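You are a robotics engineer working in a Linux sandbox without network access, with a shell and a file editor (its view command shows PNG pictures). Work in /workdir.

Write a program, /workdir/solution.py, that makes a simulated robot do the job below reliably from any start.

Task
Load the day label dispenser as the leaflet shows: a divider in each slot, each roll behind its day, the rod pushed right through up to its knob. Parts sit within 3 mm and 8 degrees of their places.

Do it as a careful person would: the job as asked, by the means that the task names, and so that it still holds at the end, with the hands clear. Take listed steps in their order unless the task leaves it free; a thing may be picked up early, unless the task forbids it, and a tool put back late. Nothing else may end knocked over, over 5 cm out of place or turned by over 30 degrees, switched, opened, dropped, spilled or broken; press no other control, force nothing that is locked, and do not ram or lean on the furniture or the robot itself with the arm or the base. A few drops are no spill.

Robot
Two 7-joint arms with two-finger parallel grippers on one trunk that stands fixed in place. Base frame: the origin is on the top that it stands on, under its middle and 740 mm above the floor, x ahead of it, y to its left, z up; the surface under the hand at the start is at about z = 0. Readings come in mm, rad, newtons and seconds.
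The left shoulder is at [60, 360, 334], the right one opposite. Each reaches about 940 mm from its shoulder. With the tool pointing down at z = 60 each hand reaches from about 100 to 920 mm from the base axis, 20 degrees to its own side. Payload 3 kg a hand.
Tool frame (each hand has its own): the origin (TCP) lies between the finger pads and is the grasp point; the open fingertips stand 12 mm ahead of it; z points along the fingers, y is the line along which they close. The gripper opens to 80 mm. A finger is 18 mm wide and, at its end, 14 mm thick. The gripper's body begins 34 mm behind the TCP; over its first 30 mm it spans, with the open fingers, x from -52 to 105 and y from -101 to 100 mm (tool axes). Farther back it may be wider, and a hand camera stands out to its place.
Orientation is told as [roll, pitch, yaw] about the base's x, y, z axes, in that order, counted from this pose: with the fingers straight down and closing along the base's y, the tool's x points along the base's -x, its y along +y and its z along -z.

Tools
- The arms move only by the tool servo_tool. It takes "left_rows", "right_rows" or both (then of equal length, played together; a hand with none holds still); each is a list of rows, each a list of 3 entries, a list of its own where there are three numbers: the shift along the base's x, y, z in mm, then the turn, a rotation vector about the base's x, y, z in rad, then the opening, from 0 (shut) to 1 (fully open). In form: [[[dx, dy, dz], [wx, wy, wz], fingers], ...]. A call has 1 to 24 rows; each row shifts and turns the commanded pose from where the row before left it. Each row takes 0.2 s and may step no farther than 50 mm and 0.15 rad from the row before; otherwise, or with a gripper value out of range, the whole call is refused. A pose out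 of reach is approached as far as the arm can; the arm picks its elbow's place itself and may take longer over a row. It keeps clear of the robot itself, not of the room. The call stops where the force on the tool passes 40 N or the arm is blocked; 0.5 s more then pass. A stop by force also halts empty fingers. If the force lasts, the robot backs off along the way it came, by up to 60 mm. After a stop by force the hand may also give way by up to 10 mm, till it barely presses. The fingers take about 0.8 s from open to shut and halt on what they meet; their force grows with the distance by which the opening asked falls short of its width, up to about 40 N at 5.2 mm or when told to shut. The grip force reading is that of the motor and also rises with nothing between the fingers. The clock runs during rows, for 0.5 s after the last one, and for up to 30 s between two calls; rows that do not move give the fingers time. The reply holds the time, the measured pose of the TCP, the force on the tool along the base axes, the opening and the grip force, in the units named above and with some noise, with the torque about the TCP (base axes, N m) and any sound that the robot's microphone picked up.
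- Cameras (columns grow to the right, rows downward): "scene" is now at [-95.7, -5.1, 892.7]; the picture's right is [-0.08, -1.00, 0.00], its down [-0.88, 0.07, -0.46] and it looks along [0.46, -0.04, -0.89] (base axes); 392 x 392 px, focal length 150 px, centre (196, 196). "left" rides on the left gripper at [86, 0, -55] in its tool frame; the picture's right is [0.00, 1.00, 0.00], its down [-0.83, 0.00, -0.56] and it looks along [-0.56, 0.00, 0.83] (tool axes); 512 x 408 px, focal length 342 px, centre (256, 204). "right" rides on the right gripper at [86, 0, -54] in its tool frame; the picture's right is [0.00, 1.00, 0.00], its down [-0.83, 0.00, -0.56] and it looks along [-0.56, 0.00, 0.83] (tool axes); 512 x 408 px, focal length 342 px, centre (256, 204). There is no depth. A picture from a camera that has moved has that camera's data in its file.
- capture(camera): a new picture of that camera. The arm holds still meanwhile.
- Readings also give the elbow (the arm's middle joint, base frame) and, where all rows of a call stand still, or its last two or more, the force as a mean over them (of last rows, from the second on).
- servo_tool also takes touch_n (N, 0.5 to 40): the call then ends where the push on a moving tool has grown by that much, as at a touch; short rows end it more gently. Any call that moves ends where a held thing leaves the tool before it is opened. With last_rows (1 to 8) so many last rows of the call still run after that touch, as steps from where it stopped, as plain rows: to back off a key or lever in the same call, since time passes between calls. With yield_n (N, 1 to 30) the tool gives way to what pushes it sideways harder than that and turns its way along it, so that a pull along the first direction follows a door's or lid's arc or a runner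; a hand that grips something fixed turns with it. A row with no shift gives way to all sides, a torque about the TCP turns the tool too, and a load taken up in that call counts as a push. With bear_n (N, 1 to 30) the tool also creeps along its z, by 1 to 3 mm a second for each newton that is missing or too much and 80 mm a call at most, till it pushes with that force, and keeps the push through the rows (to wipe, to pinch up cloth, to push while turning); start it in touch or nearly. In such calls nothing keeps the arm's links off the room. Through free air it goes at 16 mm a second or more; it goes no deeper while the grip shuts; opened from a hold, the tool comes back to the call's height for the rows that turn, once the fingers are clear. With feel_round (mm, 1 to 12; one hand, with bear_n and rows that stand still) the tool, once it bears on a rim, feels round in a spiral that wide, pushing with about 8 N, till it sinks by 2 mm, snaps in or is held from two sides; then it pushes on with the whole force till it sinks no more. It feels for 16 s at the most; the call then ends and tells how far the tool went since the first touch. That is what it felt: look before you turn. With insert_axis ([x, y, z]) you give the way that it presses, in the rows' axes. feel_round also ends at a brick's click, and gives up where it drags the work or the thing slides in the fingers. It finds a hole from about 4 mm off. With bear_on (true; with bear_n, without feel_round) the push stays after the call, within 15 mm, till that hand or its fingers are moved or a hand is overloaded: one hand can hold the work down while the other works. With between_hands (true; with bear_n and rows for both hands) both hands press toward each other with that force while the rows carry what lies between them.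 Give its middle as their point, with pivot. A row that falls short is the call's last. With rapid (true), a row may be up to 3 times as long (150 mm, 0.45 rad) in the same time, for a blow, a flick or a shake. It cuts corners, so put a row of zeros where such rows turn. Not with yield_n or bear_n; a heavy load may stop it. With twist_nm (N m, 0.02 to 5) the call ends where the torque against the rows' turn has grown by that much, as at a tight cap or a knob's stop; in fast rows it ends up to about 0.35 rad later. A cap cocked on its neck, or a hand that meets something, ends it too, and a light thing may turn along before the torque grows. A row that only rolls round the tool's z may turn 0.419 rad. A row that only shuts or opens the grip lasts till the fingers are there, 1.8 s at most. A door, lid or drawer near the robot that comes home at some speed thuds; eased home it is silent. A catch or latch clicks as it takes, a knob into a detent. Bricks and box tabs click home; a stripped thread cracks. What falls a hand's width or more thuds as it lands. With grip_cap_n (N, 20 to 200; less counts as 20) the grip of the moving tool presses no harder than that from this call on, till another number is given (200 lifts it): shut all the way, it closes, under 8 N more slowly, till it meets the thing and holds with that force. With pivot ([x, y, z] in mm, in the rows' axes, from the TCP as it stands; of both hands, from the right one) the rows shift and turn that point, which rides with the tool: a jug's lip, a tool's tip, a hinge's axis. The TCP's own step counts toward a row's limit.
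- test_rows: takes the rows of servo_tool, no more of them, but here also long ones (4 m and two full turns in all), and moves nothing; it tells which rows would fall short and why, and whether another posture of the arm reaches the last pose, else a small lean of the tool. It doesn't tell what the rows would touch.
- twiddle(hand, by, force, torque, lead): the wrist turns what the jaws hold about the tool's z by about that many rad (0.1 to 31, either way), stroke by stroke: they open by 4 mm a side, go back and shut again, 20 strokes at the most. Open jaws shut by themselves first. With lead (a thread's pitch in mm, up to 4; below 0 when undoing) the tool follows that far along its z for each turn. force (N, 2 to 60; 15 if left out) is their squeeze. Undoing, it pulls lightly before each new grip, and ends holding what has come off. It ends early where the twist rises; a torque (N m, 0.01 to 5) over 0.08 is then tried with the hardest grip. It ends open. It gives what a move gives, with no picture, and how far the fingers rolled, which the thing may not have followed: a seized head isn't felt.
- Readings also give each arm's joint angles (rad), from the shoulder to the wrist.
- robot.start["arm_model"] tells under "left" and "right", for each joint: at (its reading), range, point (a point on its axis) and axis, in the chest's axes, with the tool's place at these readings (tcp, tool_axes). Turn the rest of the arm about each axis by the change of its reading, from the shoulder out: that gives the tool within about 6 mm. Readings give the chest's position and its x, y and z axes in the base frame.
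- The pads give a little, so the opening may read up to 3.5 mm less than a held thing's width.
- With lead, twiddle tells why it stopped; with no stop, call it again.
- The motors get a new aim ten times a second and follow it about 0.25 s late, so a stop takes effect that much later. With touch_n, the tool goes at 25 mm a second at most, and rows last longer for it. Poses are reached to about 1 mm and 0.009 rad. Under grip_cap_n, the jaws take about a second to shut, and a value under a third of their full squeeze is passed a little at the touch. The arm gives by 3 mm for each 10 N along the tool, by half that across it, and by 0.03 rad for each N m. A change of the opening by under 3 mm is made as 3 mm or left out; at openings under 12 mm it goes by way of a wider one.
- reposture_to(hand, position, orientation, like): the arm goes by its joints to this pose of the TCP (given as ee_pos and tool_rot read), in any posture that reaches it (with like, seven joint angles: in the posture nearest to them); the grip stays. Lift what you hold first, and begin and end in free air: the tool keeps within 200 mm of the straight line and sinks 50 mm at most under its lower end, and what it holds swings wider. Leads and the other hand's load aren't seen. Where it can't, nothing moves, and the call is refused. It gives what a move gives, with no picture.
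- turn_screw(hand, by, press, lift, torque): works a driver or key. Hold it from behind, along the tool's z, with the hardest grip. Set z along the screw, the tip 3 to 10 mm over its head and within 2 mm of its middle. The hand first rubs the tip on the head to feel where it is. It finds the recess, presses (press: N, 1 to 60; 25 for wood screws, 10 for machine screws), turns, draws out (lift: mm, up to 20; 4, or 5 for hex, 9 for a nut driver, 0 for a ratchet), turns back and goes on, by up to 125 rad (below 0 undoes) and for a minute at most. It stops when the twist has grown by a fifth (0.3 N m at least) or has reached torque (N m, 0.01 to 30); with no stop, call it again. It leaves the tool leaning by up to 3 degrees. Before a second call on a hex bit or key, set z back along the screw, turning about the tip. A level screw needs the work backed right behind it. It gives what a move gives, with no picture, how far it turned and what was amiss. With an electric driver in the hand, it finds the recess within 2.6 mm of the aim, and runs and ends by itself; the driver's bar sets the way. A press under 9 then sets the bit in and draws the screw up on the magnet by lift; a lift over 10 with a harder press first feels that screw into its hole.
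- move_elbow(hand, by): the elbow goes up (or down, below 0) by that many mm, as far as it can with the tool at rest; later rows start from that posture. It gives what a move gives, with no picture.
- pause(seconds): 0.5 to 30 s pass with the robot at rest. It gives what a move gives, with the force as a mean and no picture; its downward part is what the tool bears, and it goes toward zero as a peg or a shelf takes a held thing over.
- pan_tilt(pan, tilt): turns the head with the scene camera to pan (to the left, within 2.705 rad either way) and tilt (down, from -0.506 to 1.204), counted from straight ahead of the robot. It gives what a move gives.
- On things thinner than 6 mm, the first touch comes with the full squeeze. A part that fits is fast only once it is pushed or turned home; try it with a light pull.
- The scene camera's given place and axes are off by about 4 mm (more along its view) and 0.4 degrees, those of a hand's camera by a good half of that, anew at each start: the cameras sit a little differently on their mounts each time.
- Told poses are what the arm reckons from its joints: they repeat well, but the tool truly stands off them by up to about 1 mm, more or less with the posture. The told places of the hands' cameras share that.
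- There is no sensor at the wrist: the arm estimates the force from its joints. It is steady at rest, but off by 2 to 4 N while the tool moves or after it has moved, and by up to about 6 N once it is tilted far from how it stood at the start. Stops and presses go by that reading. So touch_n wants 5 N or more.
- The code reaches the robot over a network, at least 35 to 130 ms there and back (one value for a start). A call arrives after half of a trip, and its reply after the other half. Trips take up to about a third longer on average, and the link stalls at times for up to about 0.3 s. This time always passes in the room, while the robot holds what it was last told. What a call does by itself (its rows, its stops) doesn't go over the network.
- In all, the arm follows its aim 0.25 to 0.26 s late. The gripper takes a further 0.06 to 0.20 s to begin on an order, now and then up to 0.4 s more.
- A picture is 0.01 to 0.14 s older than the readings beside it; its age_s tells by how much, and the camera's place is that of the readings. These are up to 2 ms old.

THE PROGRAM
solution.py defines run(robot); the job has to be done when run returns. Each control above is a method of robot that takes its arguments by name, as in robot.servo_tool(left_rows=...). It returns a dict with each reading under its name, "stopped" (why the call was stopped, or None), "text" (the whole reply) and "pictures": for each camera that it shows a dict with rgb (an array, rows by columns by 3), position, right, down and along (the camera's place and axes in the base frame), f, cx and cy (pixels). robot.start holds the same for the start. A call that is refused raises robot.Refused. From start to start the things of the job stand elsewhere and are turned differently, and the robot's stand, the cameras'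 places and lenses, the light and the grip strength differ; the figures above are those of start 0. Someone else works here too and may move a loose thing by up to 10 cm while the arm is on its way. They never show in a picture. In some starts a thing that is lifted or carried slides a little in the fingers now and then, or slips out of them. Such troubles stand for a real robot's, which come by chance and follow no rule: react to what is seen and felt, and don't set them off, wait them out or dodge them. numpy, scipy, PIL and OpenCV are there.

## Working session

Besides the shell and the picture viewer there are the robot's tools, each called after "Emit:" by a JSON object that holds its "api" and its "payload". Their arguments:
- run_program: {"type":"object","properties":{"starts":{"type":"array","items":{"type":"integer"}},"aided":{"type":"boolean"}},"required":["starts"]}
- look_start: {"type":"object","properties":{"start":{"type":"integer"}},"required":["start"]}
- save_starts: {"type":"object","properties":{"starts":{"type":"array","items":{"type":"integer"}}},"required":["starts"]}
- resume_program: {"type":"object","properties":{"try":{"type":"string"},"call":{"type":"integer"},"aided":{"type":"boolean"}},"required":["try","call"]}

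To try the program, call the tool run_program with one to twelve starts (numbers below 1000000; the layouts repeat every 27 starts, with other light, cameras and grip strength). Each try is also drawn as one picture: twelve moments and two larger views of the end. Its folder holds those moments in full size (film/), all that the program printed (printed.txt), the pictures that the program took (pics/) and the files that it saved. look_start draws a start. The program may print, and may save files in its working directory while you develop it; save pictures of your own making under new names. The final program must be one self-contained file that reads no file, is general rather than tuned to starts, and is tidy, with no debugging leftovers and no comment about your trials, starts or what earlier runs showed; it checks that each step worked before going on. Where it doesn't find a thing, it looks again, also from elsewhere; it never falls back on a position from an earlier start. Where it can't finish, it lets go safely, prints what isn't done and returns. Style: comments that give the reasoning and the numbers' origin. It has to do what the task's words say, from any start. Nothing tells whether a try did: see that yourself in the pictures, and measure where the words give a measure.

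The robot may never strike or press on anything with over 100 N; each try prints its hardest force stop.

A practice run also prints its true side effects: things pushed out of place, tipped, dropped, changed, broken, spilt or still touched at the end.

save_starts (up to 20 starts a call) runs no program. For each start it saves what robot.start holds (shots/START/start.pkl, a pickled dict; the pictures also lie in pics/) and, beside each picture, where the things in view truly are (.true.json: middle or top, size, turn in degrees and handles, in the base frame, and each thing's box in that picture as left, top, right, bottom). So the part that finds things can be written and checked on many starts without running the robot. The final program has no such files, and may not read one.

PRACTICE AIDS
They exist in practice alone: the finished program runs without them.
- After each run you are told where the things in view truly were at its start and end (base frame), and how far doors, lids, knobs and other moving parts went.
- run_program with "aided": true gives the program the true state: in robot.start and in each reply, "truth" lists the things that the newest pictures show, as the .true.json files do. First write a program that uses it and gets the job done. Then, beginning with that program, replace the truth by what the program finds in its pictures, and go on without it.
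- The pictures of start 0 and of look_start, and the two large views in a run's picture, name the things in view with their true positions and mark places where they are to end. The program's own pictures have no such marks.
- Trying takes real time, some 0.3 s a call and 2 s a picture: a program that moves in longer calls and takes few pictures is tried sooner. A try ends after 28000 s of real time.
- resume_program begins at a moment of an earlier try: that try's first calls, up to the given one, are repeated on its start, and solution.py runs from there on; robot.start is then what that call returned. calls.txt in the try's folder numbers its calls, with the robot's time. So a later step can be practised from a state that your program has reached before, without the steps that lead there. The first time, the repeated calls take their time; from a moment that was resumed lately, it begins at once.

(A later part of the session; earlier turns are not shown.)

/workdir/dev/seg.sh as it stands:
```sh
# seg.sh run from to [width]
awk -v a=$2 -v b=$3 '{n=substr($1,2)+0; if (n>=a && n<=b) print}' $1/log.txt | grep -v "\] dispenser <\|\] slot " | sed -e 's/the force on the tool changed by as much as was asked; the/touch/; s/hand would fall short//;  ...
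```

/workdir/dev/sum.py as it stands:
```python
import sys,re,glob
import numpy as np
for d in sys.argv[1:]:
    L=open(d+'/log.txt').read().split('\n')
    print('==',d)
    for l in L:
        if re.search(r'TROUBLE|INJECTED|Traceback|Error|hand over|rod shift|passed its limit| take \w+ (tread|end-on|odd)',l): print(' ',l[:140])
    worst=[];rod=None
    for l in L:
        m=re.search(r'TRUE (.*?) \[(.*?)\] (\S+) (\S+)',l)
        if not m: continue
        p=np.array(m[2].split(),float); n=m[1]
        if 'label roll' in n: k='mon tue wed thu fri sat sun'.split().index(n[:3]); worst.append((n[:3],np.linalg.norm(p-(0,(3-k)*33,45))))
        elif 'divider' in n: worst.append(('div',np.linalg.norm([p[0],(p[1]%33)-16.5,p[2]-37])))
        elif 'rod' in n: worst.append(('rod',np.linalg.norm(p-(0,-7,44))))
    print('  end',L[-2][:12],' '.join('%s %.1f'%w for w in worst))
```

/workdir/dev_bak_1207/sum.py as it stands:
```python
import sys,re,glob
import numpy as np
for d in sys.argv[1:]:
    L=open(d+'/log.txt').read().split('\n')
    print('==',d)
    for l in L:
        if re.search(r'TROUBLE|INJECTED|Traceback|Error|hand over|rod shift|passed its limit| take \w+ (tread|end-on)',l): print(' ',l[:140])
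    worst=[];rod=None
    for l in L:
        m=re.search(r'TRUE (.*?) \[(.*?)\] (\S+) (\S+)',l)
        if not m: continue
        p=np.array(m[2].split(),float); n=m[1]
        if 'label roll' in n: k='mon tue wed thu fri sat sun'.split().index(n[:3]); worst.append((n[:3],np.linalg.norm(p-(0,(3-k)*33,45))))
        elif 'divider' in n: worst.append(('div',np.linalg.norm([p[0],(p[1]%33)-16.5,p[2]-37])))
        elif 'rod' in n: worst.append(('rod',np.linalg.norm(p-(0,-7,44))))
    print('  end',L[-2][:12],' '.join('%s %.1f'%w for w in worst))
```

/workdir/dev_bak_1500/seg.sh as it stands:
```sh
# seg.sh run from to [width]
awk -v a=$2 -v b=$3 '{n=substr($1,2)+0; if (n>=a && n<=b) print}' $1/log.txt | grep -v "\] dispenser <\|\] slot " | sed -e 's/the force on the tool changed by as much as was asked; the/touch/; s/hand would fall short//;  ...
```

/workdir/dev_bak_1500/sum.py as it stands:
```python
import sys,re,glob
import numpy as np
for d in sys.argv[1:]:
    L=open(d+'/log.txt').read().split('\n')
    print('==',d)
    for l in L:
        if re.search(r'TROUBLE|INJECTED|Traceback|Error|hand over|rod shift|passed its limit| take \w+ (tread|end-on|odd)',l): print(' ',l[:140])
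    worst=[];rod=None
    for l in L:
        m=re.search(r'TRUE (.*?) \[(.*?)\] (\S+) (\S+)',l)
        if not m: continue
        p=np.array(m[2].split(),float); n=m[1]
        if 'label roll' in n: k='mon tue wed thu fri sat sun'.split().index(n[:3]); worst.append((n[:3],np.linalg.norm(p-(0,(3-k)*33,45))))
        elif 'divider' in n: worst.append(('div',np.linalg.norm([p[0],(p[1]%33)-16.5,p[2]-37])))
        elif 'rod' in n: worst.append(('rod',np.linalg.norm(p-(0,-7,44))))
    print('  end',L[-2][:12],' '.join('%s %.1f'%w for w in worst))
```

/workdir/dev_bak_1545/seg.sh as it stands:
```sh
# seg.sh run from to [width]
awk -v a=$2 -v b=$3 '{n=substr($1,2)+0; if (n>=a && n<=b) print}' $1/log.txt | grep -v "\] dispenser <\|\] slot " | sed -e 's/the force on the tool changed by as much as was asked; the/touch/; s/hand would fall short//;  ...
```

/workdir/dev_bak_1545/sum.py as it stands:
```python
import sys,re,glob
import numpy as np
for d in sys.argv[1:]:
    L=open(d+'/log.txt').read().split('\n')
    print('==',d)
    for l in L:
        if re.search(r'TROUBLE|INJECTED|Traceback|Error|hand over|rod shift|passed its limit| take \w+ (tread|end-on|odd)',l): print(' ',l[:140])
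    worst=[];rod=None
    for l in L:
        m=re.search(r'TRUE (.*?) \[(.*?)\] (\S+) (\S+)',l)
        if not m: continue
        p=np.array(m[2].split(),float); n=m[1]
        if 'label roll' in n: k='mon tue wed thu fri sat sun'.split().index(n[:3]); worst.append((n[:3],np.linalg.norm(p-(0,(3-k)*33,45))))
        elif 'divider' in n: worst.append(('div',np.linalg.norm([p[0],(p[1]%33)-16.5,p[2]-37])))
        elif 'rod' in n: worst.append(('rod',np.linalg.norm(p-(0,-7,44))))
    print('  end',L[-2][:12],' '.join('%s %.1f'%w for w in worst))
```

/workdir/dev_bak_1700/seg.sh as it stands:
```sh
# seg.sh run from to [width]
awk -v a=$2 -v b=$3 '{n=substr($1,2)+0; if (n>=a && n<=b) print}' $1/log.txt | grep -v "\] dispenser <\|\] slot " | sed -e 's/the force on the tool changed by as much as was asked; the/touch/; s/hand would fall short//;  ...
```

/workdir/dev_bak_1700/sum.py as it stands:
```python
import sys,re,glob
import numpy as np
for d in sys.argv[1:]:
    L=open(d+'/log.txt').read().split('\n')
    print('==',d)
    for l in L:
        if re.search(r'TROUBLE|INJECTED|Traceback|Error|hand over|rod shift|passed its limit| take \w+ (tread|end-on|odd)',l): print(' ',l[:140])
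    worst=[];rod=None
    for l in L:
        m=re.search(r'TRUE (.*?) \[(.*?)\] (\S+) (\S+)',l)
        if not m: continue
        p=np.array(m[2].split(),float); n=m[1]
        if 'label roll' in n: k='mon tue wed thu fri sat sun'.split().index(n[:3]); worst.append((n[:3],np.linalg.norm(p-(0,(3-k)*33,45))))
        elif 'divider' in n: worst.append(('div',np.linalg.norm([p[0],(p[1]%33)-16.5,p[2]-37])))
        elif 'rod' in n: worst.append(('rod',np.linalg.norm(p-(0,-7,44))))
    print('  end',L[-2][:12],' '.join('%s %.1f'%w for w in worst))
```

Emit:
{"api": "run_program", "payload": {"starts": [58,59,61,62,63,64,65,66,67,69], "aided": true}}

```text
start 58: the program ran to its end; ended at 554 s after 492 calls; force stops 1, the hardest at 40 N; side effects: none; picture: runs/056_start58/film.png
truly, at the start (base frame, mm): day label dispenser middle [342.0, -101.0, 33.0], turned -95.0 degrees; monday label roll middle [357.0, 198.0, 31.0], turned -90.0 degrees; tuesday label roll middle [232.0, 186.0, 31.0], turned -90.0 degrees; wednesday label roll middle [232.0, 302.0, 31.0], turned -90.0 degrees; thursday label roll middle [357.0, 136.0, 31.0], turned -90.0 degrees; friday label roll middle [232.0, 244.0, 31.0], turned -90.0 degrees; saturday label roll middle [357.0, 260.0, 31.0], turned -90.0 degrees; sunday label roll middle [232.0, 128.0, 31.0], turned -90.0 degrees; roll divider middle [232.0, -295.0, 36.0], turned -90.0 degrees; roll divider middle [232.0, -345.0, 36.0], turned -90.0 degrees; roll divider middle [232.0, -395.0, 36.0], turned -90.0 degrees; roll divider middle [347.0, -295.0, 36.0], turned -90.0 degrees; roll divider middle [347.0, -345.0, 36.0], turned -90.0 degrees; roll divider middle [347.0, -395.0, 36.0], turned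 -90.0 degrees; dispenser rod middle [327.0, -470.0, 18.0], turned 180.0 degrees; day label leaflet middle [597.0, -90.0, 133.0], turned -90.0 degrees
truly, at the end (base frame, mm): day label dispenser middle [342.0, -101.0, 33.0], turned -95.0 degrees; monday label roll middle [359.0, -4.0, 45.0], turned -95.0 degrees; tuesday label roll middle [357.0, -36.0, 45.0], turned -95.0 degrees; wednesday label roll middle [354.0, -70.0, 45.0], turned -95.0 degrees; thursday label roll middle [351.0, -103.0, 45.0], turned -95.0 degrees; friday label roll middle [348.0, -135.0, 45.0], turned -95.0 degrees; saturday label roll middle [345.0, -169.0, 45.0], turned -95.0 degrees; sunday label roll middle [343.0, -201.0, 45.0], turned -95.0 degrees; roll divider middle [352.0, -86.0, 37.0], turned -95.0 degrees; roll divider middle [346.0, -151.0, 37.0], turned -95.0 degrees; roll divider middle [349.0, -119.0, 37.0], turned -95.0 degrees; roll divider middle [344.0, -184.0, 37.0], turned -95.0 degrees; dispenser rod middle [351.0, -109.0, 44.0], turned -95.0 degrees; black divider tray middle [327.0, -393.0, 10.0], turned -90.0 degrees; white roll tray middle [327.0, 215.0, 6.0], turned -90.0 degrees

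start 59: the program ran to its end; ended at 1599 s after 1361 calls; force stops 1, the hardest at 42 N; side effects: none; picture: runs/056_start59/film.png
truly, at the start (base frame, mm): day label dispenser middle [321.0, -80.0, 33.0], turned -94.0 degrees; monday label roll middle [357.0, 198.0, 31.0], turned -90.0 degrees; tuesday label roll middle [232.0, 186.0, 31.0], turned -90.0 degrees; wednesday label roll middle [232.0, 302.0, 31.0], turned -90.0 degrees; thursday label roll middle [357.0, 136.0, 31.0], turned -90.0 degrees; friday label roll middle [232.0, 244.0, 31.0], turned -90.0 degrees; saturday label roll middle [357.0, 260.0, 31.0], turned -90.0 degrees; sunday label roll middle [232.0, 128.0, 31.0], turned -90.0 degrees; roll divider middle [232.0, -295.0, 36.0], turned -90.0 degrees; roll divider middle [232.0, -345.0, 36.0], turned -90.0 degrees; roll divider middle [232.0, -395.0, 36.0], turned -90.0 degrees; roll divider middle [347.0, -295.0, 36.0], turned -90.0 degrees; roll divider middle [347.0, -345.0, 36.0], turned -90.0 degrees; roll divider middle [347.0, -395.0, 36.0], turned -90.0 degrees; dispenser rod middle [323.0, -432.0, 13.0], turned -177.0 degrees; day label leaflet middle [597.0, -90.0, 133.0], turned -90.0 degrees
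truly, at the end (base frame, mm): day label dispenser middle [322.0, -80.0, 33.0], turned -94.0 degrees; monday label roll middle [338.0, 18.0, 45.0], turned -94.0 degrees; tuesday label roll middle [332.0, -15.0, 45.0], turned -94.0 degrees; wednesday label roll middle [334.0, -48.0, 45.0], turned -94.0 degrees; thursday label roll middle [329.0, -80.0, 45.0], turned -94.0 degrees; friday label roll middle [332.0, -104.0, 79.0], turned -89.0 degrees; saturday label roll middle [357.0, 260.0, 31.0], turned -90.0 degrees; sunday label roll middle [232.0, 128.0, 31.0], turned -90.0 degrees; roll divider middle [335.0, 2.0, 37.0], turned -93.0 degrees; roll divider middle [329.0, -96.0, 37.0], turned -94.0 degrees; roll divider middle [326.0, -130.0, 37.0], turned -94.0 degrees; roll divider middle [334.0, -31.0, 37.0], turned -94.0 degrees; roll divider middle [332.0, -64.0, 37.0], turned -93.0 degrees; dispenser rod middle [323.0, -431.0, 13.0], turned -177.0 degrees; black divider tray middle [327.0, -394.0, 10.0], turned -90.0 degrees

start 61: the program ran to its end; ended at 589 s after 495 calls; force stops 0; side effects: none; picture: runs/056_start61/film.png
truly, at the start (base frame, mm): day label dispenser middle [300.0, -98.0, 33.0], turned -84.0 degrees; monday label roll middle [357.0, 198.0, 31.0], turned -90.0 degrees; tuesday label roll middle [232.0, 186.0, 31.0], turned -90.0 degrees; wednesday label roll middle [232.0, 302.0, 31.0], turned -90.0 degrees; thursday label roll middle [357.0, 136.0, 31.0], turned -90.0 degrees; friday label roll middle [232.0, 244.0, 31.0], turned -90.0 degrees; saturday label roll middle [357.0, 260.0, 31.0], turned -90.0 degrees; sunday label roll middle [232.0, 128.0, 31.0], turned -90.0 degrees; roll divider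 middle [232.0, -295.0, 36.0], turned -90.0 degrees; roll divider middle [232.0, -345.0, 36.0], turned -90.0 degrees; roll divider middle [232.0, -395.0, 36.0], turned -90.0 degrees; roll divider middle [347.0, -295.0, 36.0], turned -90.0 degrees; roll divider middle [347.0, -345.0, 36.0], turned -90.0 degrees; roll divider middle [347.0, -395.0, 36.0], turned -90.0 degrees; dispenser rod middle [327.0, -470.0, 18.0], turned -180.0 degrees; black divider tray middle [327.0, -395.0, 10.0], turned -90.0 degrees
truly, at the end (base frame, mm): day label dispenser middle [300.0, -97.0, 33.0], turned -84.0 degrees; monday label roll middle [298.0, 1.0, 45.0], turned -84.0 degrees; tuesday label roll middle [301.0, -31.0, 45.0], turned -84.0 degrees; wednesday label roll middle [305.0, -64.0, 45.0], turned -84.0 degrees; thursday label roll middle [309.0, -95.0, 45.0], turned -84.0 degrees; friday label roll middle [313.0, -129.0, 45.0], turned -84.0 degrees; saturday label roll middle [316.0, -162.0, 45.0], turned -83.0 degrees; sunday label roll middle [320.0, -195.0, 45.0], turned -84.0 degrees; roll divider middle [310.0, -113.0, 37.0], turned -84.0 degrees; roll divider middle [319.0, -178.0, 37.0], turned -83.0 degrees; roll divider middle [307.0, -80.0, 37.0], turned -84.0 degrees; roll divider middle [314.0, -146.0, 37.0], turned -83.0 degrees; dispenser rod middle [309.0, -104.0, 44.0], turned -83.0 degrees; black divider tray middle [327.0, -391.0, 10.0], turned -90.0 degrees; white roll tray middle [327.0, 215.0, 6.0], turned -90.0 degrees

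start 62: the program ran to its end; ended at 614 s after 527 calls; force stops 0; side effects: none; picture: runs/056_start62/film.png
truly, at the start (base frame, mm): day label dispenser middle [306.0, -88.0, 33.0], turned -105.0 degrees; monday label roll middle [357.0, 198.0, 31.0], turned -90.0 degrees; tuesday label roll middle [232.0, 186.0, 31.0], turned -90.0 degrees; wednesday label roll middle [232.0, 302.0, 31.0], turned -90.0 degrees; thursday label roll middle [357.0, 136.0, 31.0], turned -90.0 degrees; friday label roll middle [232.0, 244.0, 31.0], turned -90.0 degrees; saturday label roll middle [357.0, 260.0, 31.0], turned -90.0 degrees; sunday label roll middle [232.0, 128.0, 31.0], turned -90.0 degrees; roll divider middle [232.0, -295.0, 36.0], turned -90.0 degrees; roll divider middle [232.0, -345.0, 36.0], turned -90.0 degrees; roll divider middle [232.0, -395.0, 36.0], turned -90.0 degrees; roll divider middle [347.0, -295.0, 36.0], turned -90.0 degrees; roll divider middle [347.0, -345.0, 36.0], turned -90.0 degrees; roll divider middle [347.0, -395.0, 36.0], turned -90.0 degrees; dispenser rod middle [243.0, -493.0, 17.0], turned -11.0 degrees; day label leaflet middle [597.0, -90.0, 133.0], turned -90.0 degrees
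truly, at the end (base frame, mm): day label dispenser middle [306.0, -88.0, 33.0], turned -105.0 degrees; monday label roll middle [340.0, 7.0, 45.0], turned -105.0 degrees; tuesday label roll middle [331.0, -26.0, 45.0], turned -105.0 degrees; wednesday label roll middle [324.0, -58.0, 45.0], turned -105.0 degrees; thursday label roll middle [313.0, -90.0, 45.0], turned -105.0 degrees; friday label roll middle [307.0, -122.0, 45.0], turned -106.0 degrees; saturday label roll middle [298.0, -154.0, 45.0], turned -105.0 degrees; sunday label roll middle [289.0, -186.0, 45.0], turned -105.0 degrees; roll divider middle [310.0, -106.0, 37.0], turned -105.0 degrees; roll divider middle [292.0, -169.0, 37.0], turned -105.0 degrees; roll divider middle [318.0, -74.0, 37.0], turned -105.0 degrees; roll divider middle [301.0, -137.0, 37.0], turned -105.0 degrees; dispenser rod middle [312.0, -97.0, 44.0], turned -105.0 degrees; black divider tray middle [328.0, -391.0, 10.0], turned -91.0 degrees; white roll tray middle [327.0, 215.0, 6.0], turned -90.0 degrees

start 63: the program ran to its end; ended at 510 s after 434 calls; force stops 0; side effects: none; picture: runs/056_start63/film.png
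truly, at the start (base frame, mm): day label dispenser middle [377.0, -100.0, 33.0], turned -98.0 degrees; monday label roll middle [357.0, 198.0, 31.0], turned -90.0 degrees; tuesday label roll middle [232.0, 186.0, 31.0], turned -90.0 degrees; wednesday label roll middle [232.0, 302.0, 31.0], turned -90.0 degrees; thursday label roll middle [357.0, 136.0, 31.0], turned -90.0 degrees; friday label roll middle [232.0, 244.0, 31.0], turned -90.0 degrees; saturday label roll middle [357.0, 260.0, 31.0], turned -90.0 degrees; sunday label roll middle [232.0, 128.0, 31.0], turned -90.0 degrees; roll divider middle [232.0, -295.0, 36.0], turned -90.0 degrees; roll divider middle [232.0, -345.0, 36.0], turned -90.0 degrees; roll divider middle [232.0, -395.0, 36.0], turned -90.0 degrees; roll divider middle [347.0, -295.0, 36.0], turned -90.0 degrees; roll divider middle [347.0, -345.0, 36.0], turned -90.0 degrees; roll divider middle [347.0, -395.0, 36.0], turned -90.0 degrees; dispenser rod middle [265.0, -518.0, 17.0], turned 43.0 degrees; day label leaflet middle [597.0, -90.0, 133.0], turned -90.0 degrees
truly, at the end (base frame, mm): day label dispenser middle [377.0, -100.0, 33.0], turned -98.0 degrees; monday label roll middle [399.0, -3.0, 45.0], turned -97.0 degrees; tuesday label roll middle [394.0, -35.0, 45.0], turned -98.0 degrees; wednesday label roll middle [389.0, -68.0, 45.0], turned -98.0 degrees; thursday label roll middle [385.0, -101.0, 45.0], turned -97.0 degrees; friday label roll middle [380.0, -133.0, 45.0], turned -98.0 degrees; saturday label roll middle [375.0, -165.0, 45.0], turned -97.0 degrees; sunday label roll middle [373.0, -199.0, 45.0], turned -98.0 degrees; roll divider middle [387.0, -85.0, 37.0], turned -98.0 degrees; roll divider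 middle [378.0, -149.0, 37.0], turned -98.0 degrees; roll divider middle [382.0, -117.0, 37.0], turned -98.0 degrees; roll divider middle [374.0, -182.0, 37.0], turned -98.0 degrees; dispenser rod middle [383.0, -108.0, 44.0], turned -97.0 degrees; black divider tray middle [327.0, -393.0, 10.0], turned -90.0 degrees; white roll tray middle [327.0, 215.0, 6.0], turned -90.0 degrees

start 64: the program ran to its end; ended at 520 s after 464 calls; force stops 1, the hardest at 40 N; side effects: none; picture: runs/056_start64/film.png
truly, at the start (base frame, mm): day label dispenser middle [323.0, -91.0, 33.0], turned -85.0 degrees; monday label roll middle [357.0, 198.0, 31.0], turned -90.0 degrees; tuesday label roll middle [232.0, 186.0, 31.0], turned -90.0 degrees; wednesday label roll middle [232.0, 302.0, 31.0], turned -90.0 degrees; thursday label roll middle [357.0, 136.0, 31.0], turned -90.0 degrees; friday label roll middle [232.0, 244.0, 31.0], turned -90.0 degrees; saturday label roll middle [357.0, 260.0, 31.0], turned -90.0 degrees; sunday label roll middle [232.0, 128.0, 31.0], turned -90.0 degrees; roll divider middle [232.0, -295.0, 36.0], turned -90.0 degrees; roll divider middle [232.0, -345.0, 36.0], turned -90.0 degrees; roll divider middle [232.0, -395.0, 36.0], turned -90.0 degrees; roll divider middle [347.0, -295.0, 36.0], turned -90.0 degrees; roll divider middle [347.0, -345.0, 36.0], turned -90.0 degrees; roll divider middle [347.0, -395.0, 36.0], turned -90.0 degrees; dispenser rod middle [327.0, -470.0, 18.0], turned 180.0 degrees; day label leaflet middle [597.0, -90.0, 133.0], turned -90.0 degrees
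truly, at the end (base frame, mm): day label dispenser middle [323.0, -91.0, 33.0], turned -85.0 degrees; monday label roll middle [323.0, 8.0, 45.0], turned -85.0 degrees; tuesday label roll middle [325.0, -26.0, 45.0], turned -85.0 degrees; wednesday label roll middle [327.0, -59.0, 45.0], turned -85.0 degrees; thursday label roll middle [330.0, -92.0, 45.0], turned -85.0 degrees; friday label roll middle [333.0, -123.0, 45.0], turned -85.0 degrees; saturday label roll middle [336.0, -157.0, 45.0], turned -85.0 degrees; sunday label roll middle [341.0, -189.0, 45.0], turned -85.0 degrees; roll divider middle [333.0, -107.0, 37.0], turned -85.0 degrees; roll divider middle [339.0, -173.0, 37.0], turned -85.0 degrees; roll divider middle [330.0, -74.0, 37.0], turned -85.0 degrees; roll divider middle [335.0, -140.0, 37.0], turned -85.0 degrees; dispenser rod middle [332.0, -97.0, 44.0], turned -85.0 degrees; black divider tray middle [327.0, -397.0, 10.0], turned -90.0 degrees; white roll tray middle [327.0, 215.0, 6.0], turned -90.0 degrees

start 65: the program ran to its end; ended at 608 s after 495 calls; force stops 0; side effects: none; picture: runs/056_start65/film.png
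truly, at the start (base frame, mm): day label dispenser middle [369.0, 18.0, 33.0], turned -97.0 degrees; monday label roll middle [357.0, 298.0, 31.0], turned -90.0 degrees; tuesday label roll middle [232.0, 286.0, 31.0], turned -90.0 degrees; wednesday label roll middle [232.0, 402.0, 31.0], turned -90.0 degrees; thursday label roll middle [357.0, 236.0, 31.0], turned -90.0 degrees; friday label roll middle [232.0, 344.0, 31.0], turned -90.0 degrees; saturday label roll middle [357.0, 360.0, 31.0], turned -90.0 degrees; sunday label roll middle [232.0, 228.0, 31.0], turned -90.0 degrees; roll divider middle [232.0, -195.0, 36.0], turned -90.0 degrees; roll divider middle [232.0, -245.0, 36.0], turned -90.0 degrees; roll divider middle [232.0, -295.0, 36.0], turned -90.0 degrees; roll divider middle [347.0, -245.0, 36.0], turned -90.0 degrees; roll divider middle [347.0, -295.0, 36.0], turned -90.0 degrees; dispenser rod middle [327.0, -370.0, 18.0], turned 180.0 degrees; day label leaflet middle [597.0, 10.0, 133.0], turned -90.0 degrees; white roll tray middle [327.0, 315.0, 6.0], turned -90.0 degrees
truly, at the end (base frame, mm): day label dispenser middle [369.0, 18.0, 33.0], turned -97.0 degrees; monday label roll middle [388.0, 114.0, 45.0], turned -97.0 degrees; tuesday label roll middle [385.0, 82.0, 45.0], turned -97.0 degrees; wednesday label roll middle [381.0, 50.0, 45.0], turned -97.0 degrees; thursday label roll middle [377.0, 16.0, 45.0], turned -97.0 degrees; friday label roll middle [372.0, -16.0, 45.0], turned -97.0 degrees; saturday label roll middle [369.0, -49.0, 45.0], turned -97.0 degrees; sunday label roll middle [366.0, -82.0, 45.0], turned -97.0 degrees; roll divider middle [379.0, 33.0, 37.0], turned -97.0 degrees; roll divider middle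 [367.0, -65.0, 37.0], turned -97.0 degrees; roll divider middle [375.0, 0.0, 37.0], turned -97.0 degrees; roll divider middle [371.0, -32.0, 37.0], turned -97.0 degrees; dispenser rod middle [376.0, 10.0, 44.0], turned -97.0 degrees; white roll tray middle [327.0, 315.0, 6.0], turned -90.0 degrees; black divider tray middle [327.0, -296.0, 10.0], turned -90.0 degrees

start 66: the program ran to its end; ended at 711 s after 605 calls; force stops 0; side effects: none; picture: runs/056_start66/film.png
truly, at the start (base frame, mm): day label dispenser middle [360.0, -76.0, 33.0], turned -88.0 degrees; monday label roll middle [357.0, 198.0, 31.0], turned -90.0 degrees; tuesday label roll middle [232.0, 186.0, 31.0], turned -90.0 degrees; wednesday label roll middle [232.0, 302.0, 31.0], turned -90.0 degrees; thursday label roll middle [357.0, 136.0, 31.0], turned -90.0 degrees; friday label roll middle [232.0, 244.0, 31.0], turned -90.0 degrees; saturday label roll middle [357.0, 260.0, 31.0], turned -90.0 degrees; sunday label roll middle [232.0, 128.0, 31.0], turned -90.0 degrees; roll divider middle [232.0, -295.0, 36.0], turned -90.0 degrees; roll divider middle [232.0, -345.0, 36.0], turned -90.0 degrees; roll divider middle [232.0, -395.0, 36.0], turned -90.0 degrees; roll divider middle [347.0, -295.0, 36.0], turned -90.0 degrees; roll divider middle [347.0, -345.0, 36.0], turned -90.0 degrees; roll divider middle [347.0, -395.0, 36.0], turned -90.0 degrees; dispenser rod middle [327.0, -470.0, 18.0], turned 180.0 degrees; day label leaflet middle [597.0, -90.0, 133.0], turned -90.0 degrees
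truly, at the end (base frame, mm): day label dispenser middle [360.0, -76.0, 33.0], turned -88.0 degrees; monday label roll middle [367.0, 23.0, 45.0], turned -88.0 degrees; tuesday label roll middle [367.0, -10.0, 45.0], turned -88.0 degrees; wednesday label roll middle [368.0, -43.0, 45.0], turned -88.0 degrees; thursday label roll middle [369.0, -76.0, 45.0], turned -88.0 degrees; friday label roll middle [369.0, -109.0, 45.0], turned -88.0 degrees; saturday label roll middle [371.0, -142.0, 45.0], turned -89.0 degrees; sunday label roll middle [371.0, -175.0, 45.0], turned -89.0 degrees; roll divider middle [369.0, -93.0, 37.0], turned -88.0 degrees; roll divider middle [369.0, -126.0, 37.0], turned -89.0 degrees; roll divider middle [368.0, -60.0, 37.0], turned -88.0 degrees; roll divider middle [371.0, -158.0, 37.0], turned -88.0 degrees; dispenser rod middle [369.0, -83.0, 44.0], turned -89.0 degrees; black divider tray middle [327.0, -395.0, 10.0], turned -90.0 degrees; white roll tray middle [327.0, 215.0, 6.0], turned -90.0 degrees

start 67: the program ran to its end; ended at 538 s after 467 calls; force stops 0; side effects: none; picture: runs/056_start67/film.png
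truly, at the start (base frame, mm): day label dispenser middle [330.0, -93.0, 33.0], turned -109.0 degrees; monday label roll middle [336.0, 202.0, 31.0], turned -91.0 degrees; tuesday label roll middle [211.0, 193.0, 31.0], turned -91.0 degrees; wednesday label roll middle [213.0, 309.0, 31.0], turned -91.0 degrees; thursday label roll middle [335.0, 140.0, 31.0], turned -91.0 degrees; friday label roll middle [212.0, 251.0, 31.0], turned -91.0 degrees; saturday label roll middle [338.0, 264.0, 31.0], turned -91.0 degrees; sunday label roll middle [210.0, 135.0, 31.0], turned -91.0 degrees; roll divider middle [232.0, -295.0, 36.0], turned -90.0 degrees; roll divider middle [232.0, -345.0, 36.0], turned -90.0 degrees; roll divider middle [232.0, -395.0, 36.0], turned -90.0 degrees; dispenser rod middle [327.0, -470.0, 18.0], turned 180.0 degrees; day label leaflet middle [597.0, -90.0, 133.0], turned -90.0 degrees; black divider tray middle [327.0, -395.0, 10.0], turned -90.0 degrees; white roll tray middle [307.0, 220.0, 6.0], turned -91.0 degrees
truly, at the end (base frame, mm): day label dispenser middle [330.0, -93.0, 33.0], turned -109.0 degrees; monday label roll middle [371.0, -2.0, 45.0], turned -109.0 degrees; tuesday label roll middle [361.0, -34.0, 45.0], turned -109.0 degrees; wednesday label roll middle [351.0, -64.0, 45.0], turned -109.0 degrees; thursday label roll middle [340.0, -96.0, 45.0], turned -110.0 degrees; friday label roll middle [327.0, -126.0, 45.0], turned -109.0 degrees; saturday label roll middle [317.0, -157.0, 45.0], turned -109.0 degrees; sunday label roll middle [305.0, -189.0, 45.0], turned -109.0 degrees; roll divider middle [333.0, -112.0, 37.0], turned -109.0 degrees; roll divider middle [311.0, -174.0, 37.0], turned -110.0 degrees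; roll divider middle [344.0, -81.0, 37.0], turned -109.0 degrees; roll divider middle [322.0, -142.0, 37.0], turned -110.0 degrees; dispenser rod middle [335.0, -102.0, 44.0], turned -109.0 degrees; black divider tray middle [327.0, -395.0, 10.0], turned -90.0 degrees; white roll tray middle [307.0, 220.0, 6.0], turned -91.0 degrees

start 69: the program ran to its end; ended at 495 s after 435 calls; force stops 0; side effects: none; picture: runs/056_start69/film.png
truly, at the start (base frame, mm): day label dispenser middle [349.0, -6.0, 33.0], turned -92.0 degrees; monday label roll middle [340.0, 302.0, 31.0], turned -92.0 degrees; tuesday label roll middle [215.0, 293.0, 31.0], turned -92.0 degrees; wednesday label roll middle [218.0, 409.0, 31.0], turned -92.0 degrees; thursday label roll middle [339.0, 240.0, 31.0], turned -92.0 degrees; friday label roll middle [217.0, 351.0, 31.0], turned -92.0 degrees; saturday label roll middle [342.0, 364.0, 31.0], turned -92.0 degrees; sunday label roll middle [213.0, 235.0, 31.0], turned -92.0 degrees; roll divider middle [232.0, -195.0, 36.0], turned -90.0 degrees; roll divider middle [232.0, -245.0, 36.0], turned -90.0 degrees; roll divider middle [232.0, -295.0, 36.0], turned -90.0 degrees; roll divider middle [347.0, -195.0, 36.0], turned -90.0 degrees; roll divider middle [347.0, -245.0, 36.0], turned -90.0 degrees; roll divider middle [347.0, -295.0, 36.0], turned -90.0 degrees; dispenser rod middle [327.0, -370.0, 18.0], turned -180.0 degrees; day label leaflet middle [597.0, 10.0, 133.0], turned -90.0 degrees
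truly, at the end (base frame, mm): day label dispenser middle [349.0, -6.0, 33.0], turned -92.0 degrees; monday label roll middle [361.0, 92.0, 45.0], turned -92.0 degrees; tuesday label roll middle [359.0, 59.0, 45.0], turned -92.0 degrees; wednesday label roll middle [358.0, 27.0, 45.0], turned -92.0 degrees; thursday label roll middle [357.0, -6.0, 45.0], turned -92.0 degrees; friday label roll middle [355.0, -39.0, 45.0], turned -93.0 degrees; saturday label roll middle [355.0, -72.0, 45.0], turned -92.0 degrees; sunday label roll middle [354.0, -105.0, 45.0], turned -93.0 degrees; roll divider middle [356.0, -23.0, 37.0], turned -92.0 degrees; roll divider middle [355.0, -56.0, 37.0], turned -92.0 degrees; roll divider middle [357.0, 10.0, 37.0], turned -92.0 degrees; roll divider middle [353.0, -89.0, 37.0], turned -92.0 degrees; dispenser rod middle [357.0, -14.0, 44.0], turned -93.0 degrees; white roll tray middle [311.0, 319.0, 6.0], turned -92.0 degrees; black divider tray middle [327.0, -294.0, 10.0], turned -90.0 degrees
```

```bash
cd /workdir; python dev/sum.py runs/056_*/ 2>&1 | cut -c1-200 | head -120
```

```text
== runs/056_start58/
  [310 332s] INJECTED DROP at [ 345.4 -168.5  123.3]
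  [311 333s] TROUBLE the part slipped out of the fingers
  [331 352s] INJECTED DROP at [247.  127.3 104.5]
  [332 354s] TROUBLE the part slipped out of the fingers
  [380 407s] INJECTED DROP at [ 365.9 -434.7  124. ]
  [381 408s] TROUBLE the part slipped out of the fingers
  [400 426s]    ! ['stopped in row 1 (right hand): the force on the tool passed its limit at 40 N (the reading'] [-1.5, -0.4, 0.6] [376.4, -44
  end [492 554s]   mon 0.9 tue 0.8 wed 1.4 thu 1.3 fri 0.5 sat 1.6 sun 1.3 div 0.8 div 0.7 div 0.2 div 0.6 div 0.8 div 0.7 rod 1.2
== runs/056_start59/
  [74 87s] TROUBLE the divider doesn't go into its slot
  [199 233s]    ! ['stopped in row 2 (right hand): the force on the tool passed its limit at 42 N (the reading'] [0.1, 0.3, 2.9] [333.3, -129.
  [240 278s] TROUBLE the divider doesn't go into its slot
  [302 348s] TROUBLE the divider doesn't go into its slot
  [463 519s] INJECTED DROP at [ 326.1 -114.5  123.7]
  [464 520s] TROUBLE the part slipped out of the fingers
  [518 585s] TROUBLE the Friday roll is nowhere to be seen
  [571 647s] TROUBLE the Friday roll is nowhere to be seen
  [624 710s] TROUBLE the Friday roll is nowhere to be seen
  [677 774s] TROUBLE the Friday roll is nowhere to be seen
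  [730 839s] TROUBLE the Friday roll is nowhere to be seen
  [783 900s] TROUBLE the Friday roll is nowhere to be seen
  [836 965s] TROUBLE the Friday roll is nowhere to be seen
  [889 1029s] TROUBLE the Friday roll is nowhere to be seen
  [942 1096s] TROUBLE the Friday roll is nowhere to be seen
  [995 1162s] TROUBLE the Friday roll is nowhere to be seen
  [1048 1228s] TROUBLE the Friday roll is nowhere to be seen
  [1095 1281s] TROUBLE the Friday roll is nowhere to be seen
  [1148 1342s] TROUBLE the Friday roll is nowhere to be seen
  [1201 1404s] TROUBLE the Friday roll is nowhere to be seen
  [1254 1470s] TROUBLE the Friday roll is nowhere to be seen
  [1307 1534s] TROUBLE the Friday roll is nowhere to be seen
  [1360 1598s] TROUBLE the Friday roll is nowhere to be seen
  end [1361 1599s] mon 0.6 tue 3.1 wed 1.2 thu 1.6 fri 35.5 sat 407.8 sun 321.0 div 1.3 div 1.1 div 1.0 div 0.2 div 0.4 div 0.3 rod 344.9
== runs/056_start61/
  [220 254s] INJECTED DROP at [290.7   5.6 140.8]
  [221 255s] TROUBLE the part slipped out of the fingers
  [234 265s] take left end-on <[274.56  56.93  34.97] [-111.39 -131.96   40.16]> 3.43
  [245 285s] hand over <[-1.57 -0.68  3.3 ] [-0.17  0.27  0.44]> 0.74
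  [399 456s] TROUBLE the rows must be a list of 1 to 24 entries
  end [494 588s]   mon 1.3 tue 0.8 wed 0.7 thu 1.2 fri 1.1 sat 0.7 sun 1.3 div 1.2 div 0.5 div 1.9 div 0.3 div 0.4 div 0.8 rod 0.9
== runs/056_start62/
  [227 266s] INJECTED DROP at [246.8 302.5 105.4]
  [228 267s] TROUBLE the part slipped out of the fingers
  [323 370s] INJECTED DROP at [370.8 260.  107.3]
  [324 372s] TROUBLE the part slipped out of the fingers
  [373 427s] INJECTED DROP at [ 275.5 -107.7  142.4]
  [374 429s] TROUBLE the part slipped out of the fingers
  end [527 614s]   mon 1.6 tue 0.6 wed 1.3 thu 1.2 fri 1.4 sat 0.9 sun 0.4 div 0.7 div 0.1 div 1.3 div 1.1 div 0.5 div 1.1 rod 0.4
== runs/056_start63/
  [357 403s] INJECTED DROP at [ 363.9 -429.3  125.8]
  [358 404s] TROUBLE the part slipped out of the fingers
  end [434 510s]   mon 0.2 tue 1.0 wed 1.2 thu 0.4 fri 1.1 sat 2.0 sun 1.4 div 1.9 div 0.8 div 1.3 div 1.3 div 1.3 div 0.9 rod 1.4
== runs/056_start64/
  [182 204s] INJECTED DROP at [322.9   7.5 123.7]
  [183 205s] TROUBLE the part slipped out of the fingers
  [203 224s] TROUBLE the part slipped out of the fingers
  [369 391s]    ! ['stopped in row 1 (right hand): the force on the tool passed its limit at 40 N (the reading'] [0.2, 0.3, -0.1] [296.5, -471
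  end [464 520s]   mon 0.4 tue 1.6 wed 2.3 thu 2.3 fri 1.3 sat 1.6 sun 0.9 div 0.3 div 0.3 div 0.7 div 0.2 div 0.2 div 0.9 rod 0.2
== runs/056_start65/
  [331 388s] INJECTED DROP at [277.3 150.3 144.2]
  [332 390s] TROUBLE the part slipped out of the fingers
  [378 441s] INJECTED DROP at [ 296.3 -371.9   48.7]
  [379 442s] TROUBLE the part slipped out of the fingers
  [382 445s] TROUBLE the right hand didn't get where it was sent
  end [495 608s]   mon 1.9 tue 0.6 wed 0.5 thu 1.0 fri 1.5 sat 0.6 sun 0.9 div 0.5 div 0.6 div 0.4 div 0.5 div 0.7 div 0.4 rod 0.6
== runs/056_start66/
  [236 253s] INJECTED DROP at [287.7 186.3 144.7]
  [237 254s] TROUBLE the part slipped out of the fingers
  [253 266s] take left end-on <[319.26 199.43  31.45] [115.33 124.91  15.09]> 5.99
  [264 287s] hand over <[ 0.26 -1.72  3.5 ] [-4.79 -1.04 -1.8 ]> 0.66
  [321 350s] INJECTED DROP at [274.4 165.7 143.8]
  [322 351s] TROUBLE the part slipped out of the fingers
  [342 363s] take left end-on <[191.19 166.56  30.54] [  -0.32 -172.44  -10.87]> 3.51
  [353 384s] hand over <[ 0.37 -1.2   0.  ] [ 0.27  0.   -0.59]> 0.64
  [354 385s] TROUBLE the right hand didn't get where it was sent
  [376 419s] take left end-on <[ 246.04 -110.66   22.3 ] [-10.19 179.71   0.01]> 18.30
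  [387 438s] hand over <[-0.83  0.02  2.63] [-0.65 -0.14 -0.11]> 0.71
  [468 528s] INJECTED DROP at [ 312.  -477.7   96.2]
  [469 529s] TROUBLE the part slipped out of the fingers
  end [605 711s]   mon 2.0 tue 0.9 wed 0.7 thu 0.6 fri 0.8 sat 0.4 sun 1.0 div 0.9 div 0.8 div 1.5 div 0.8 div 0.8 div 0.4 rod 0.4
== runs/056_start67/
  [212 245s] INJECTED DROP at [264.4 128.6 143.6]
  [213 246s] TROUBLE the part slipped out of the fingers
  end [467 538s]   mon 0.7 tue 1.6 wed 2.3 thu 1.9 fri 1.0 sat 1.3 sun 0.9 div 1.1 div 0.7 div 0.3 div 1.3 div 1.0 div 0.6 rod 0.8
== runs/056_start69/
  [262 290s] INJECTED DROP at [357.5  -6.1 114.4]
  [263 291s] TROUBLE the part slipped out of the fingers
  end [435 495s]   mon 0.6 tue 1.1 wed 0.8 thu 0.6 fri 1.4 sat 0.3 sun 0.2 div 0.6 div 0.9 div 0.9 div 0.3 div 1.1 div 1.6 rod 0.7
```

```bash
cd /workdir; sh dev/seg.sh runs/056_start59 0 320 210 | grep -v " test \| off " | cut -c1-190 | head -150
```

```text
[15 17s] inspect divider <[ 231.81 -294.75 46.03] [ 0.9 -0.32 -0.1 ]> 0.78
[16 17s] take right faces <[ 231.74 -294.94 58.03] [ 0.2 -148.8 -1.21]> 13.43
[18 24s] felt 0.00
[19 25s] closed 2.80
[23 30s] held <[-9.17 -0.12 0. ] [ 0. 0. -1.65]> 0.72
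[25 33s] ! ['stopped in row 6 (right hand): touch '] [1.2, 0.5, 1.3] [344.4, 1.1, 84.1]
[26 34s] ! ['stopped in row 2 (right hand): touch '] [1.1, 0.4, 1.0] [344.4, 1.2, 84.0]
[26 34s] divider in 0 0 28.31
[29 36s] held <[-0.06 -0.04 0. ] [-0. -0. -0.03]> 0.70
[33 42s] ! ['stopped in row 2 (right hand): touch '] [1.0, -0.2, 0.6] [340.9, 2.8, 81.2]
[34 43s] ! ['stopped in row 2 (right hand): touch '] [0.7, -0.7, 2.3] [341.0, 3.1, 81.1]
[34 43s] divider in 0 1 25.68
[37 45s] held <[0.14 0.02 0. ] [ 0. -0. -0.19]> 0.74
[41 51s] ! ['stopped in row 2 (right hand): touch '] [1.2, -0.8, 2.6] [343.3, 4.0, 82.2]
[42 52s] ! ['stopped in row 2 (right hand): touch '] [1.0, -0.3, 3.1] [343.5, 4.0, 82.2]
[42 52s] divider in 0 2 26.42
[45 54s] held <[ 0.06 -0. 0. ] [-0. 0. 0.01]> 0.71
[49 60s] ! ['stopped in row 2 (right hand): touch '] [2.8, -0.8, 1.0] [342.1, 1.7, 81.0]
[50 60s] ! ['stopped in row 2 (right hand): touch '] [2.3, -0.7, 2.3] [342.2, 0.8, 80.7]
[50 60s] divider in 0 3 25.17
[53 62s] held <[0.04 0.01 0. ] [ 0. -0. -0.07]> 0.68
[57 68s] ! ['stopped in row 2 (right hand): touch '] [2.0, 0.5, 4.9] [342.7, 2.2, 80.7]
[58 69s] ! ['stopped in row 2 (right hand): touch '] [2.2, -0.3, 4.6] [342.8, 1.9, 80.7]
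[58 69s] divider in 0 4 25.25
[61 71s] held <[-1.46 0.01 0. ] [-0. -0. -0.15]> 0.71
[65 77s] ! ['stopped in row 2 (right hand): touch '] [1.3, 0.2, 3.2] [344.4, 4.4, 81.7]
[66 78s] ! ['stopped in row 2 (right hand): touch '] [1.4, 0.6, 3.8] [344.7, 4.5, 81.7]
[66 78s] divider in 0 5 26.12
[69 80s] held <[ 0.02 -0.01 0. ] [0. 0. 0.03]> 0.71
[73 86s] ! ['stopped in row 2 (right hand): touch '] [2.3, 0.3, 2.5] [343.6, 0.9, 80.4]
[74 87s] ! ['stopped in row 2 (right hand): touch '] [2.1, 0.9, 3.4] [343.8, 0.8, 80.4]
[74 87s] divider in 0 6 24.78
[74 87s] PRINT Trouble: the divider doesn't go into its slot.
[74 87s] TROUBLE the divider doesn't go into its slot
[78 94s] ! ['stopped in row 7 (right hand): touch '] [0.6, 1.4, 0.4] [204.9, -73.1, 55.8]
[79 95s] ! ['stopped in row 2 (right hand): touch '] [0.8, 1.2, 1.7] [205.0, -73.0, 55.7]
[82 98s] closed 2.80
[85 101s] held <[-1.45 -0.57 0. ] [ 0. 0. -1.27]> 0.75
[87 105s] ! ['stopped in row 10 (right hand): touch'] [1.2, 0.6, 2.0] [335.7, 2.4, 56.6]
[87 105s] divider in 0 0 1.29
[103 119s] inspect divider <[ 346.93 -294.68 45.96] [ -0.04 -1.56 179.69]> 0.76
[104 119s] take right faces <[ 346.92 -294.89 57.95] [ -0.02 -148.51 -1.4 ]> 13.15
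[106 127s] felt 0.00
[107 128s] closed 2.80
[111 132s] held <[-1.32 0.19 0. ] [0. 0. 0.85]> 0.70
[113 136s] ! ['stopped in row 9 (right hand): touch '] [0.8, 0.9, 2.3] [333.9, -30.8, 69.0]
[114 137s] ! ['stopped in row 2 (right hand): touch '] [1.3, 0.6, 2.6] [333.6, -30.5, 68.8]
[114 137s] divider in 1 0 13.32
[129 150s] inspect divider <[ 347.09 -344.62 46.18] [ -0.45 -1.63 179.47]> 0.74
[130 150s] take right faces <[ 347.03 -344.84 58.18] [ -0.3 -148.77 -1.55]> 11.76
[132 156s] felt 0.00
[133 158s] closed 2.80
[137 162s] held <[-0.39 -0.75 0. ] [ 0. 0. -1.19]> 0.66
[139 166s] ! ['stopped in row 10 (right hand): touch'] [1.1, -0.1, 1.8] [332.4, -63.6, 58.7]
[140 167s] ! ['stopped in row 1 (right hand): touch '] [1.9, -0.9, 1.6] [332.2, -63.5, 58.5]
[140 167s] divider in 2 0 3.69
[155 180s] inspect divider <[ 232.09 -344.52 46.05] [ 0. 0. -0.09]> 0.69
[156 180s] take right faces <[ 232.09 -344.52 58.05] [ -0.12 -148.49 -0.03]> 13.53
[158 187s] felt 0.00
[159 188s] closed 2.80
[163 192s] held <[ 0.06 -0.86 0. ] [-0. -0. -0.58]> 0.78
[165 195s] ! ['stopped in row 6 (right hand): touch '] [2.2, -0.3, 0.0] [327.5, -96.8, 81.5]
[166 197s] ! ['stopped in row 6 (right hand): touch '] [1.4, 0.2, 1.4] [327.3, -96.3, 58.1]
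[166 197s] divider in 3 0 2.92
[181 210s] inspect divider <[ 231.93 -394.34 45.97] [ 0.94 -0.27 -0.16]> 0.75
[182 210s] take right faces <[ 231.87 -394.53 57.97] [ 0.14 -148.75 -1.27]> 19.38
[184 216s] felt 0.00
[185 217s] closed 2.80
[189 222s] held <[-0.21 -0.21 0. ] [-0. -0. -0.68]> 0.63
[191 225s] ! ['stopped in row 6 (right hand): touch '] [1.4, 1.2, 3.2] [327.6, -127.6, 82.9]
[192 226s] ! ['stopped in row 2 (right hand): touch '] [1.3, 1.3, 3.5] [327.6, -127.7, 82.9]
[192 226s] divider in 4 0 28.25
[195 228s] held <[-9.01 0.18 0. ] [ 0. 0. -0.6]> 0.71
[199 233s] ! ['stopped in row 2 (right hand): the force on the tool passed its limit at 42 N (the reading'] [0.1, 0.3, 2.9] [333.3, -129.8, 78.5]
[200 234s] ! ['stopped in row 2 (right hand): touch '] [-0.2, 0.7, 2.7] [333.4, -129.9, 78.5]
[200 234s] divider in 4 1 23.96
[203 236s] held <[ 2.1 -0.04 0. ] [ 0. 0. -0.04]> 0.67
[207 242s] ! ['stopped in row 2 (right hand): touch '] [0.8, -0.2, 5.3] [333.2, -128.3, 79.5]
[208 243s] ! ['stopped in row 2 (right hand): touch '] [0.8, -0.3, 5.3] [333.5, -128.4, 79.5]
[208 243s] divider in 4 2 24.69
[211 245s] held <[ 0.33 -0.01 0. ] [ 0. 0. -0.05]> 0.65
[215 251s] ! ['stopped in row 2 (right hand): touch '] [1.8, 0.7, 3.1] [331.9, -129.5, 78.0]
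[216 252s] ! ['stopped in row 2 (right hand): touch '] [1.3, 1.2, 2.9] [332.0, -129.5, 78.0]
[216 252s] divider in 4 3 23.00
[219 254s] held <[-0.11 0. 0. ] [ 0. 0. -0.]> 0.66
[223 260s] ! ['stopped in row 2 (right hand): touch '] [3.2, 0.6, 3.5] [332.9, -130.1, 77.8]
[224 261s] ! ['stopped in row 2 (right hand): touch '] [2.8, 0.6, 3.6] [333.0, -130.1, 77.8]
[224 261s] divider in 4 4 23.01
[227 263s] held <[-0.04 0. 0. ] [ 0. 0. -0.01]> 0.67
[231 268s] ! ['stopped in row 2 (right hand): touch '] [1.4, -1.4, 4.5] [333.1, -127.4, 78.9]
[232 269s] ! ['stopped in row 2 (right hand): touch '] [1.6, -0.5, 4.6] [333.3, -127.5, 78.9]
[232 269s] divider in 4 5 23.94
[235 271s] held <[-0.1 0. 0. ] [ 0. 0. -0.04]> 0.66
[239 277s] ! ['stopped in row 2 (right hand): touch '] [1.0, 0.4, 2.5] [332.5, -130.8, 77.3]
[240 278s] ! ['stopped in row 2 (right hand): touch '] [0.9, 0.6, 2.4] [332.4, -130.9, 77.3]
[240 278s] divider in 4 6 22.62
[240 278s] PRINT Trouble: the divider doesn't go into its slot.
[240 278s] TROUBLE the divider doesn't go into its slot
[244 285s] ! ['stopped in row 7 (right hand): touch '] [1.8, -0.2, 1.4] [205.1, -72.2, 55.0]
[245 286s] ! ['stopped in row 1 (right hand): touch '] [2.6, -0.1, 0.2] [204.7, -72.0, 55.0]
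[248 288s] closed 2.80
[251 291s] held <[-6.93 -0.14 0. ] [-0. 0. -1.66]> 0.70
[253 294s] ! ['stopped in row 6 (right hand): touch '] [2.4, 0.4, 2.7] [334.2, -129.4, 82.2]
[254 296s] ! ['stopped in row 2 (right hand): touch '] [2.0, -0.5, 1.8] [334.0, -129.8, 82.0]
[254 296s] divider in 4 0 26.26
[257 297s] held <[ 0.1 -0.03 0. ] [ 0. -0. -0.06]> 0.64
[261 303s] ! ['stopped in row 2 (right hand): touch '] [1.7, 0.4, 1.6] [332.1, -129.3, 79.7]
[262 304s] ! ['stopped in row 2 (right hand): touch '] [1.0, 0.7, 2.5] [332.2, -129.2, 79.5]
[262 304s] divider in 4 1 23.47
[265 306s] held <[-0.05 0.01 0. ] [ 0. 0. -0.12]> 0.65
[269 312s] ! ['stopped in row 2 (right hand): touch '] [1.7, 0.5, 0.6] [333.3, -129.0, 79.2]
[270 313s] ! ['stopped in row 2 (right hand): touch '] [1.2, 0.3, 1.3] [333.4, -128.9, 79.2]
[270 313s] divider in 4 2 23.11
[273 315s] held <[-0.01 -0.02 0. ] [ 0. 0. -0.08]> 0.63
[277 321s] ! ['stopped in row 2 (right hand): touch '] [2.2, 0.1, 2.4] [332.3, -130.1, 78.2]
[278 322s] ! ['stopped in row 2 (right hand): touch '] [1.9, 0.2, 2.2] [332.5, -130.3, 78.3]
[278 322s] divider in 4 3 22.63
[281 324s] held <[-1.25 0.01 0. ] [ 0. 0. -0.17]> 0.64
[285 329s] ! ['stopped in row 2 (right hand): touch '] [1.0, -0.2, 3.0] [333.4, -129.6, 78.1]
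[286 330s] ! ['stopped in row 2 (right hand): touch '] [1.0, 0.3, 3.2] [333.5, -129.6, 78.1]
[286 330s] divider in 4 4 22.28
[289 332s] held <[-0.04 0.03 0. ] [-0. -0. 0.02]> 0.66
[293 338s] ! ['stopped in row 2 (right hand): touch '] [1.6, 0.2, 3.4] [334.3, -127.8, 79.1]
[294 339s] ! ['stopped in row 2 (right hand): touch '] [1.6, 0.3, 3.1] [334.4, -127.9, 79.1]
[294 339s] divider in 4 5 23.41
[297 341s] held <[0.01 0.01 0. ] [ 0. 0. -0.01]> 0.63
[301 347s] ! ['stopped in row 2 (right hand): touch '] [1.3, 0.0, 0.8] [332.8, -131.2, 78.6]
[302 348s] ! ['stopped in row 2 (right hand): touch '] [1.3, -0.3, 2.9] [332.9, -130.8, 77.6]
[302 348s] divider in 4 6 21.76
[302 348s] PRINT Trouble: the divider doesn't go into its slot.
[302 348s] TROUBLE the divider doesn't go into its slot
[305 353s] ! ['stopped in row 7 (right hand): touch '] [2.7, 0.8, 1.0] [205.1, -73.6, 54.8]
[306 354s] ! ['stopped in row 1 (right hand): touch '] [1.6, 0.5, 1.6] [205.0, -73.4, 54.7]
[309 357s] closed 2.80
[312 360s] held <[1.92 0.12 0. ] [ 0. -0. -1.35]> 0.79
[314 364s] ! ['stopped in row 10 (right hand): touch'] [1.4, -1.5, 3.3] [324.8, -128.9, 58.0]
[314 364s] divider in 4 0 1.45
```

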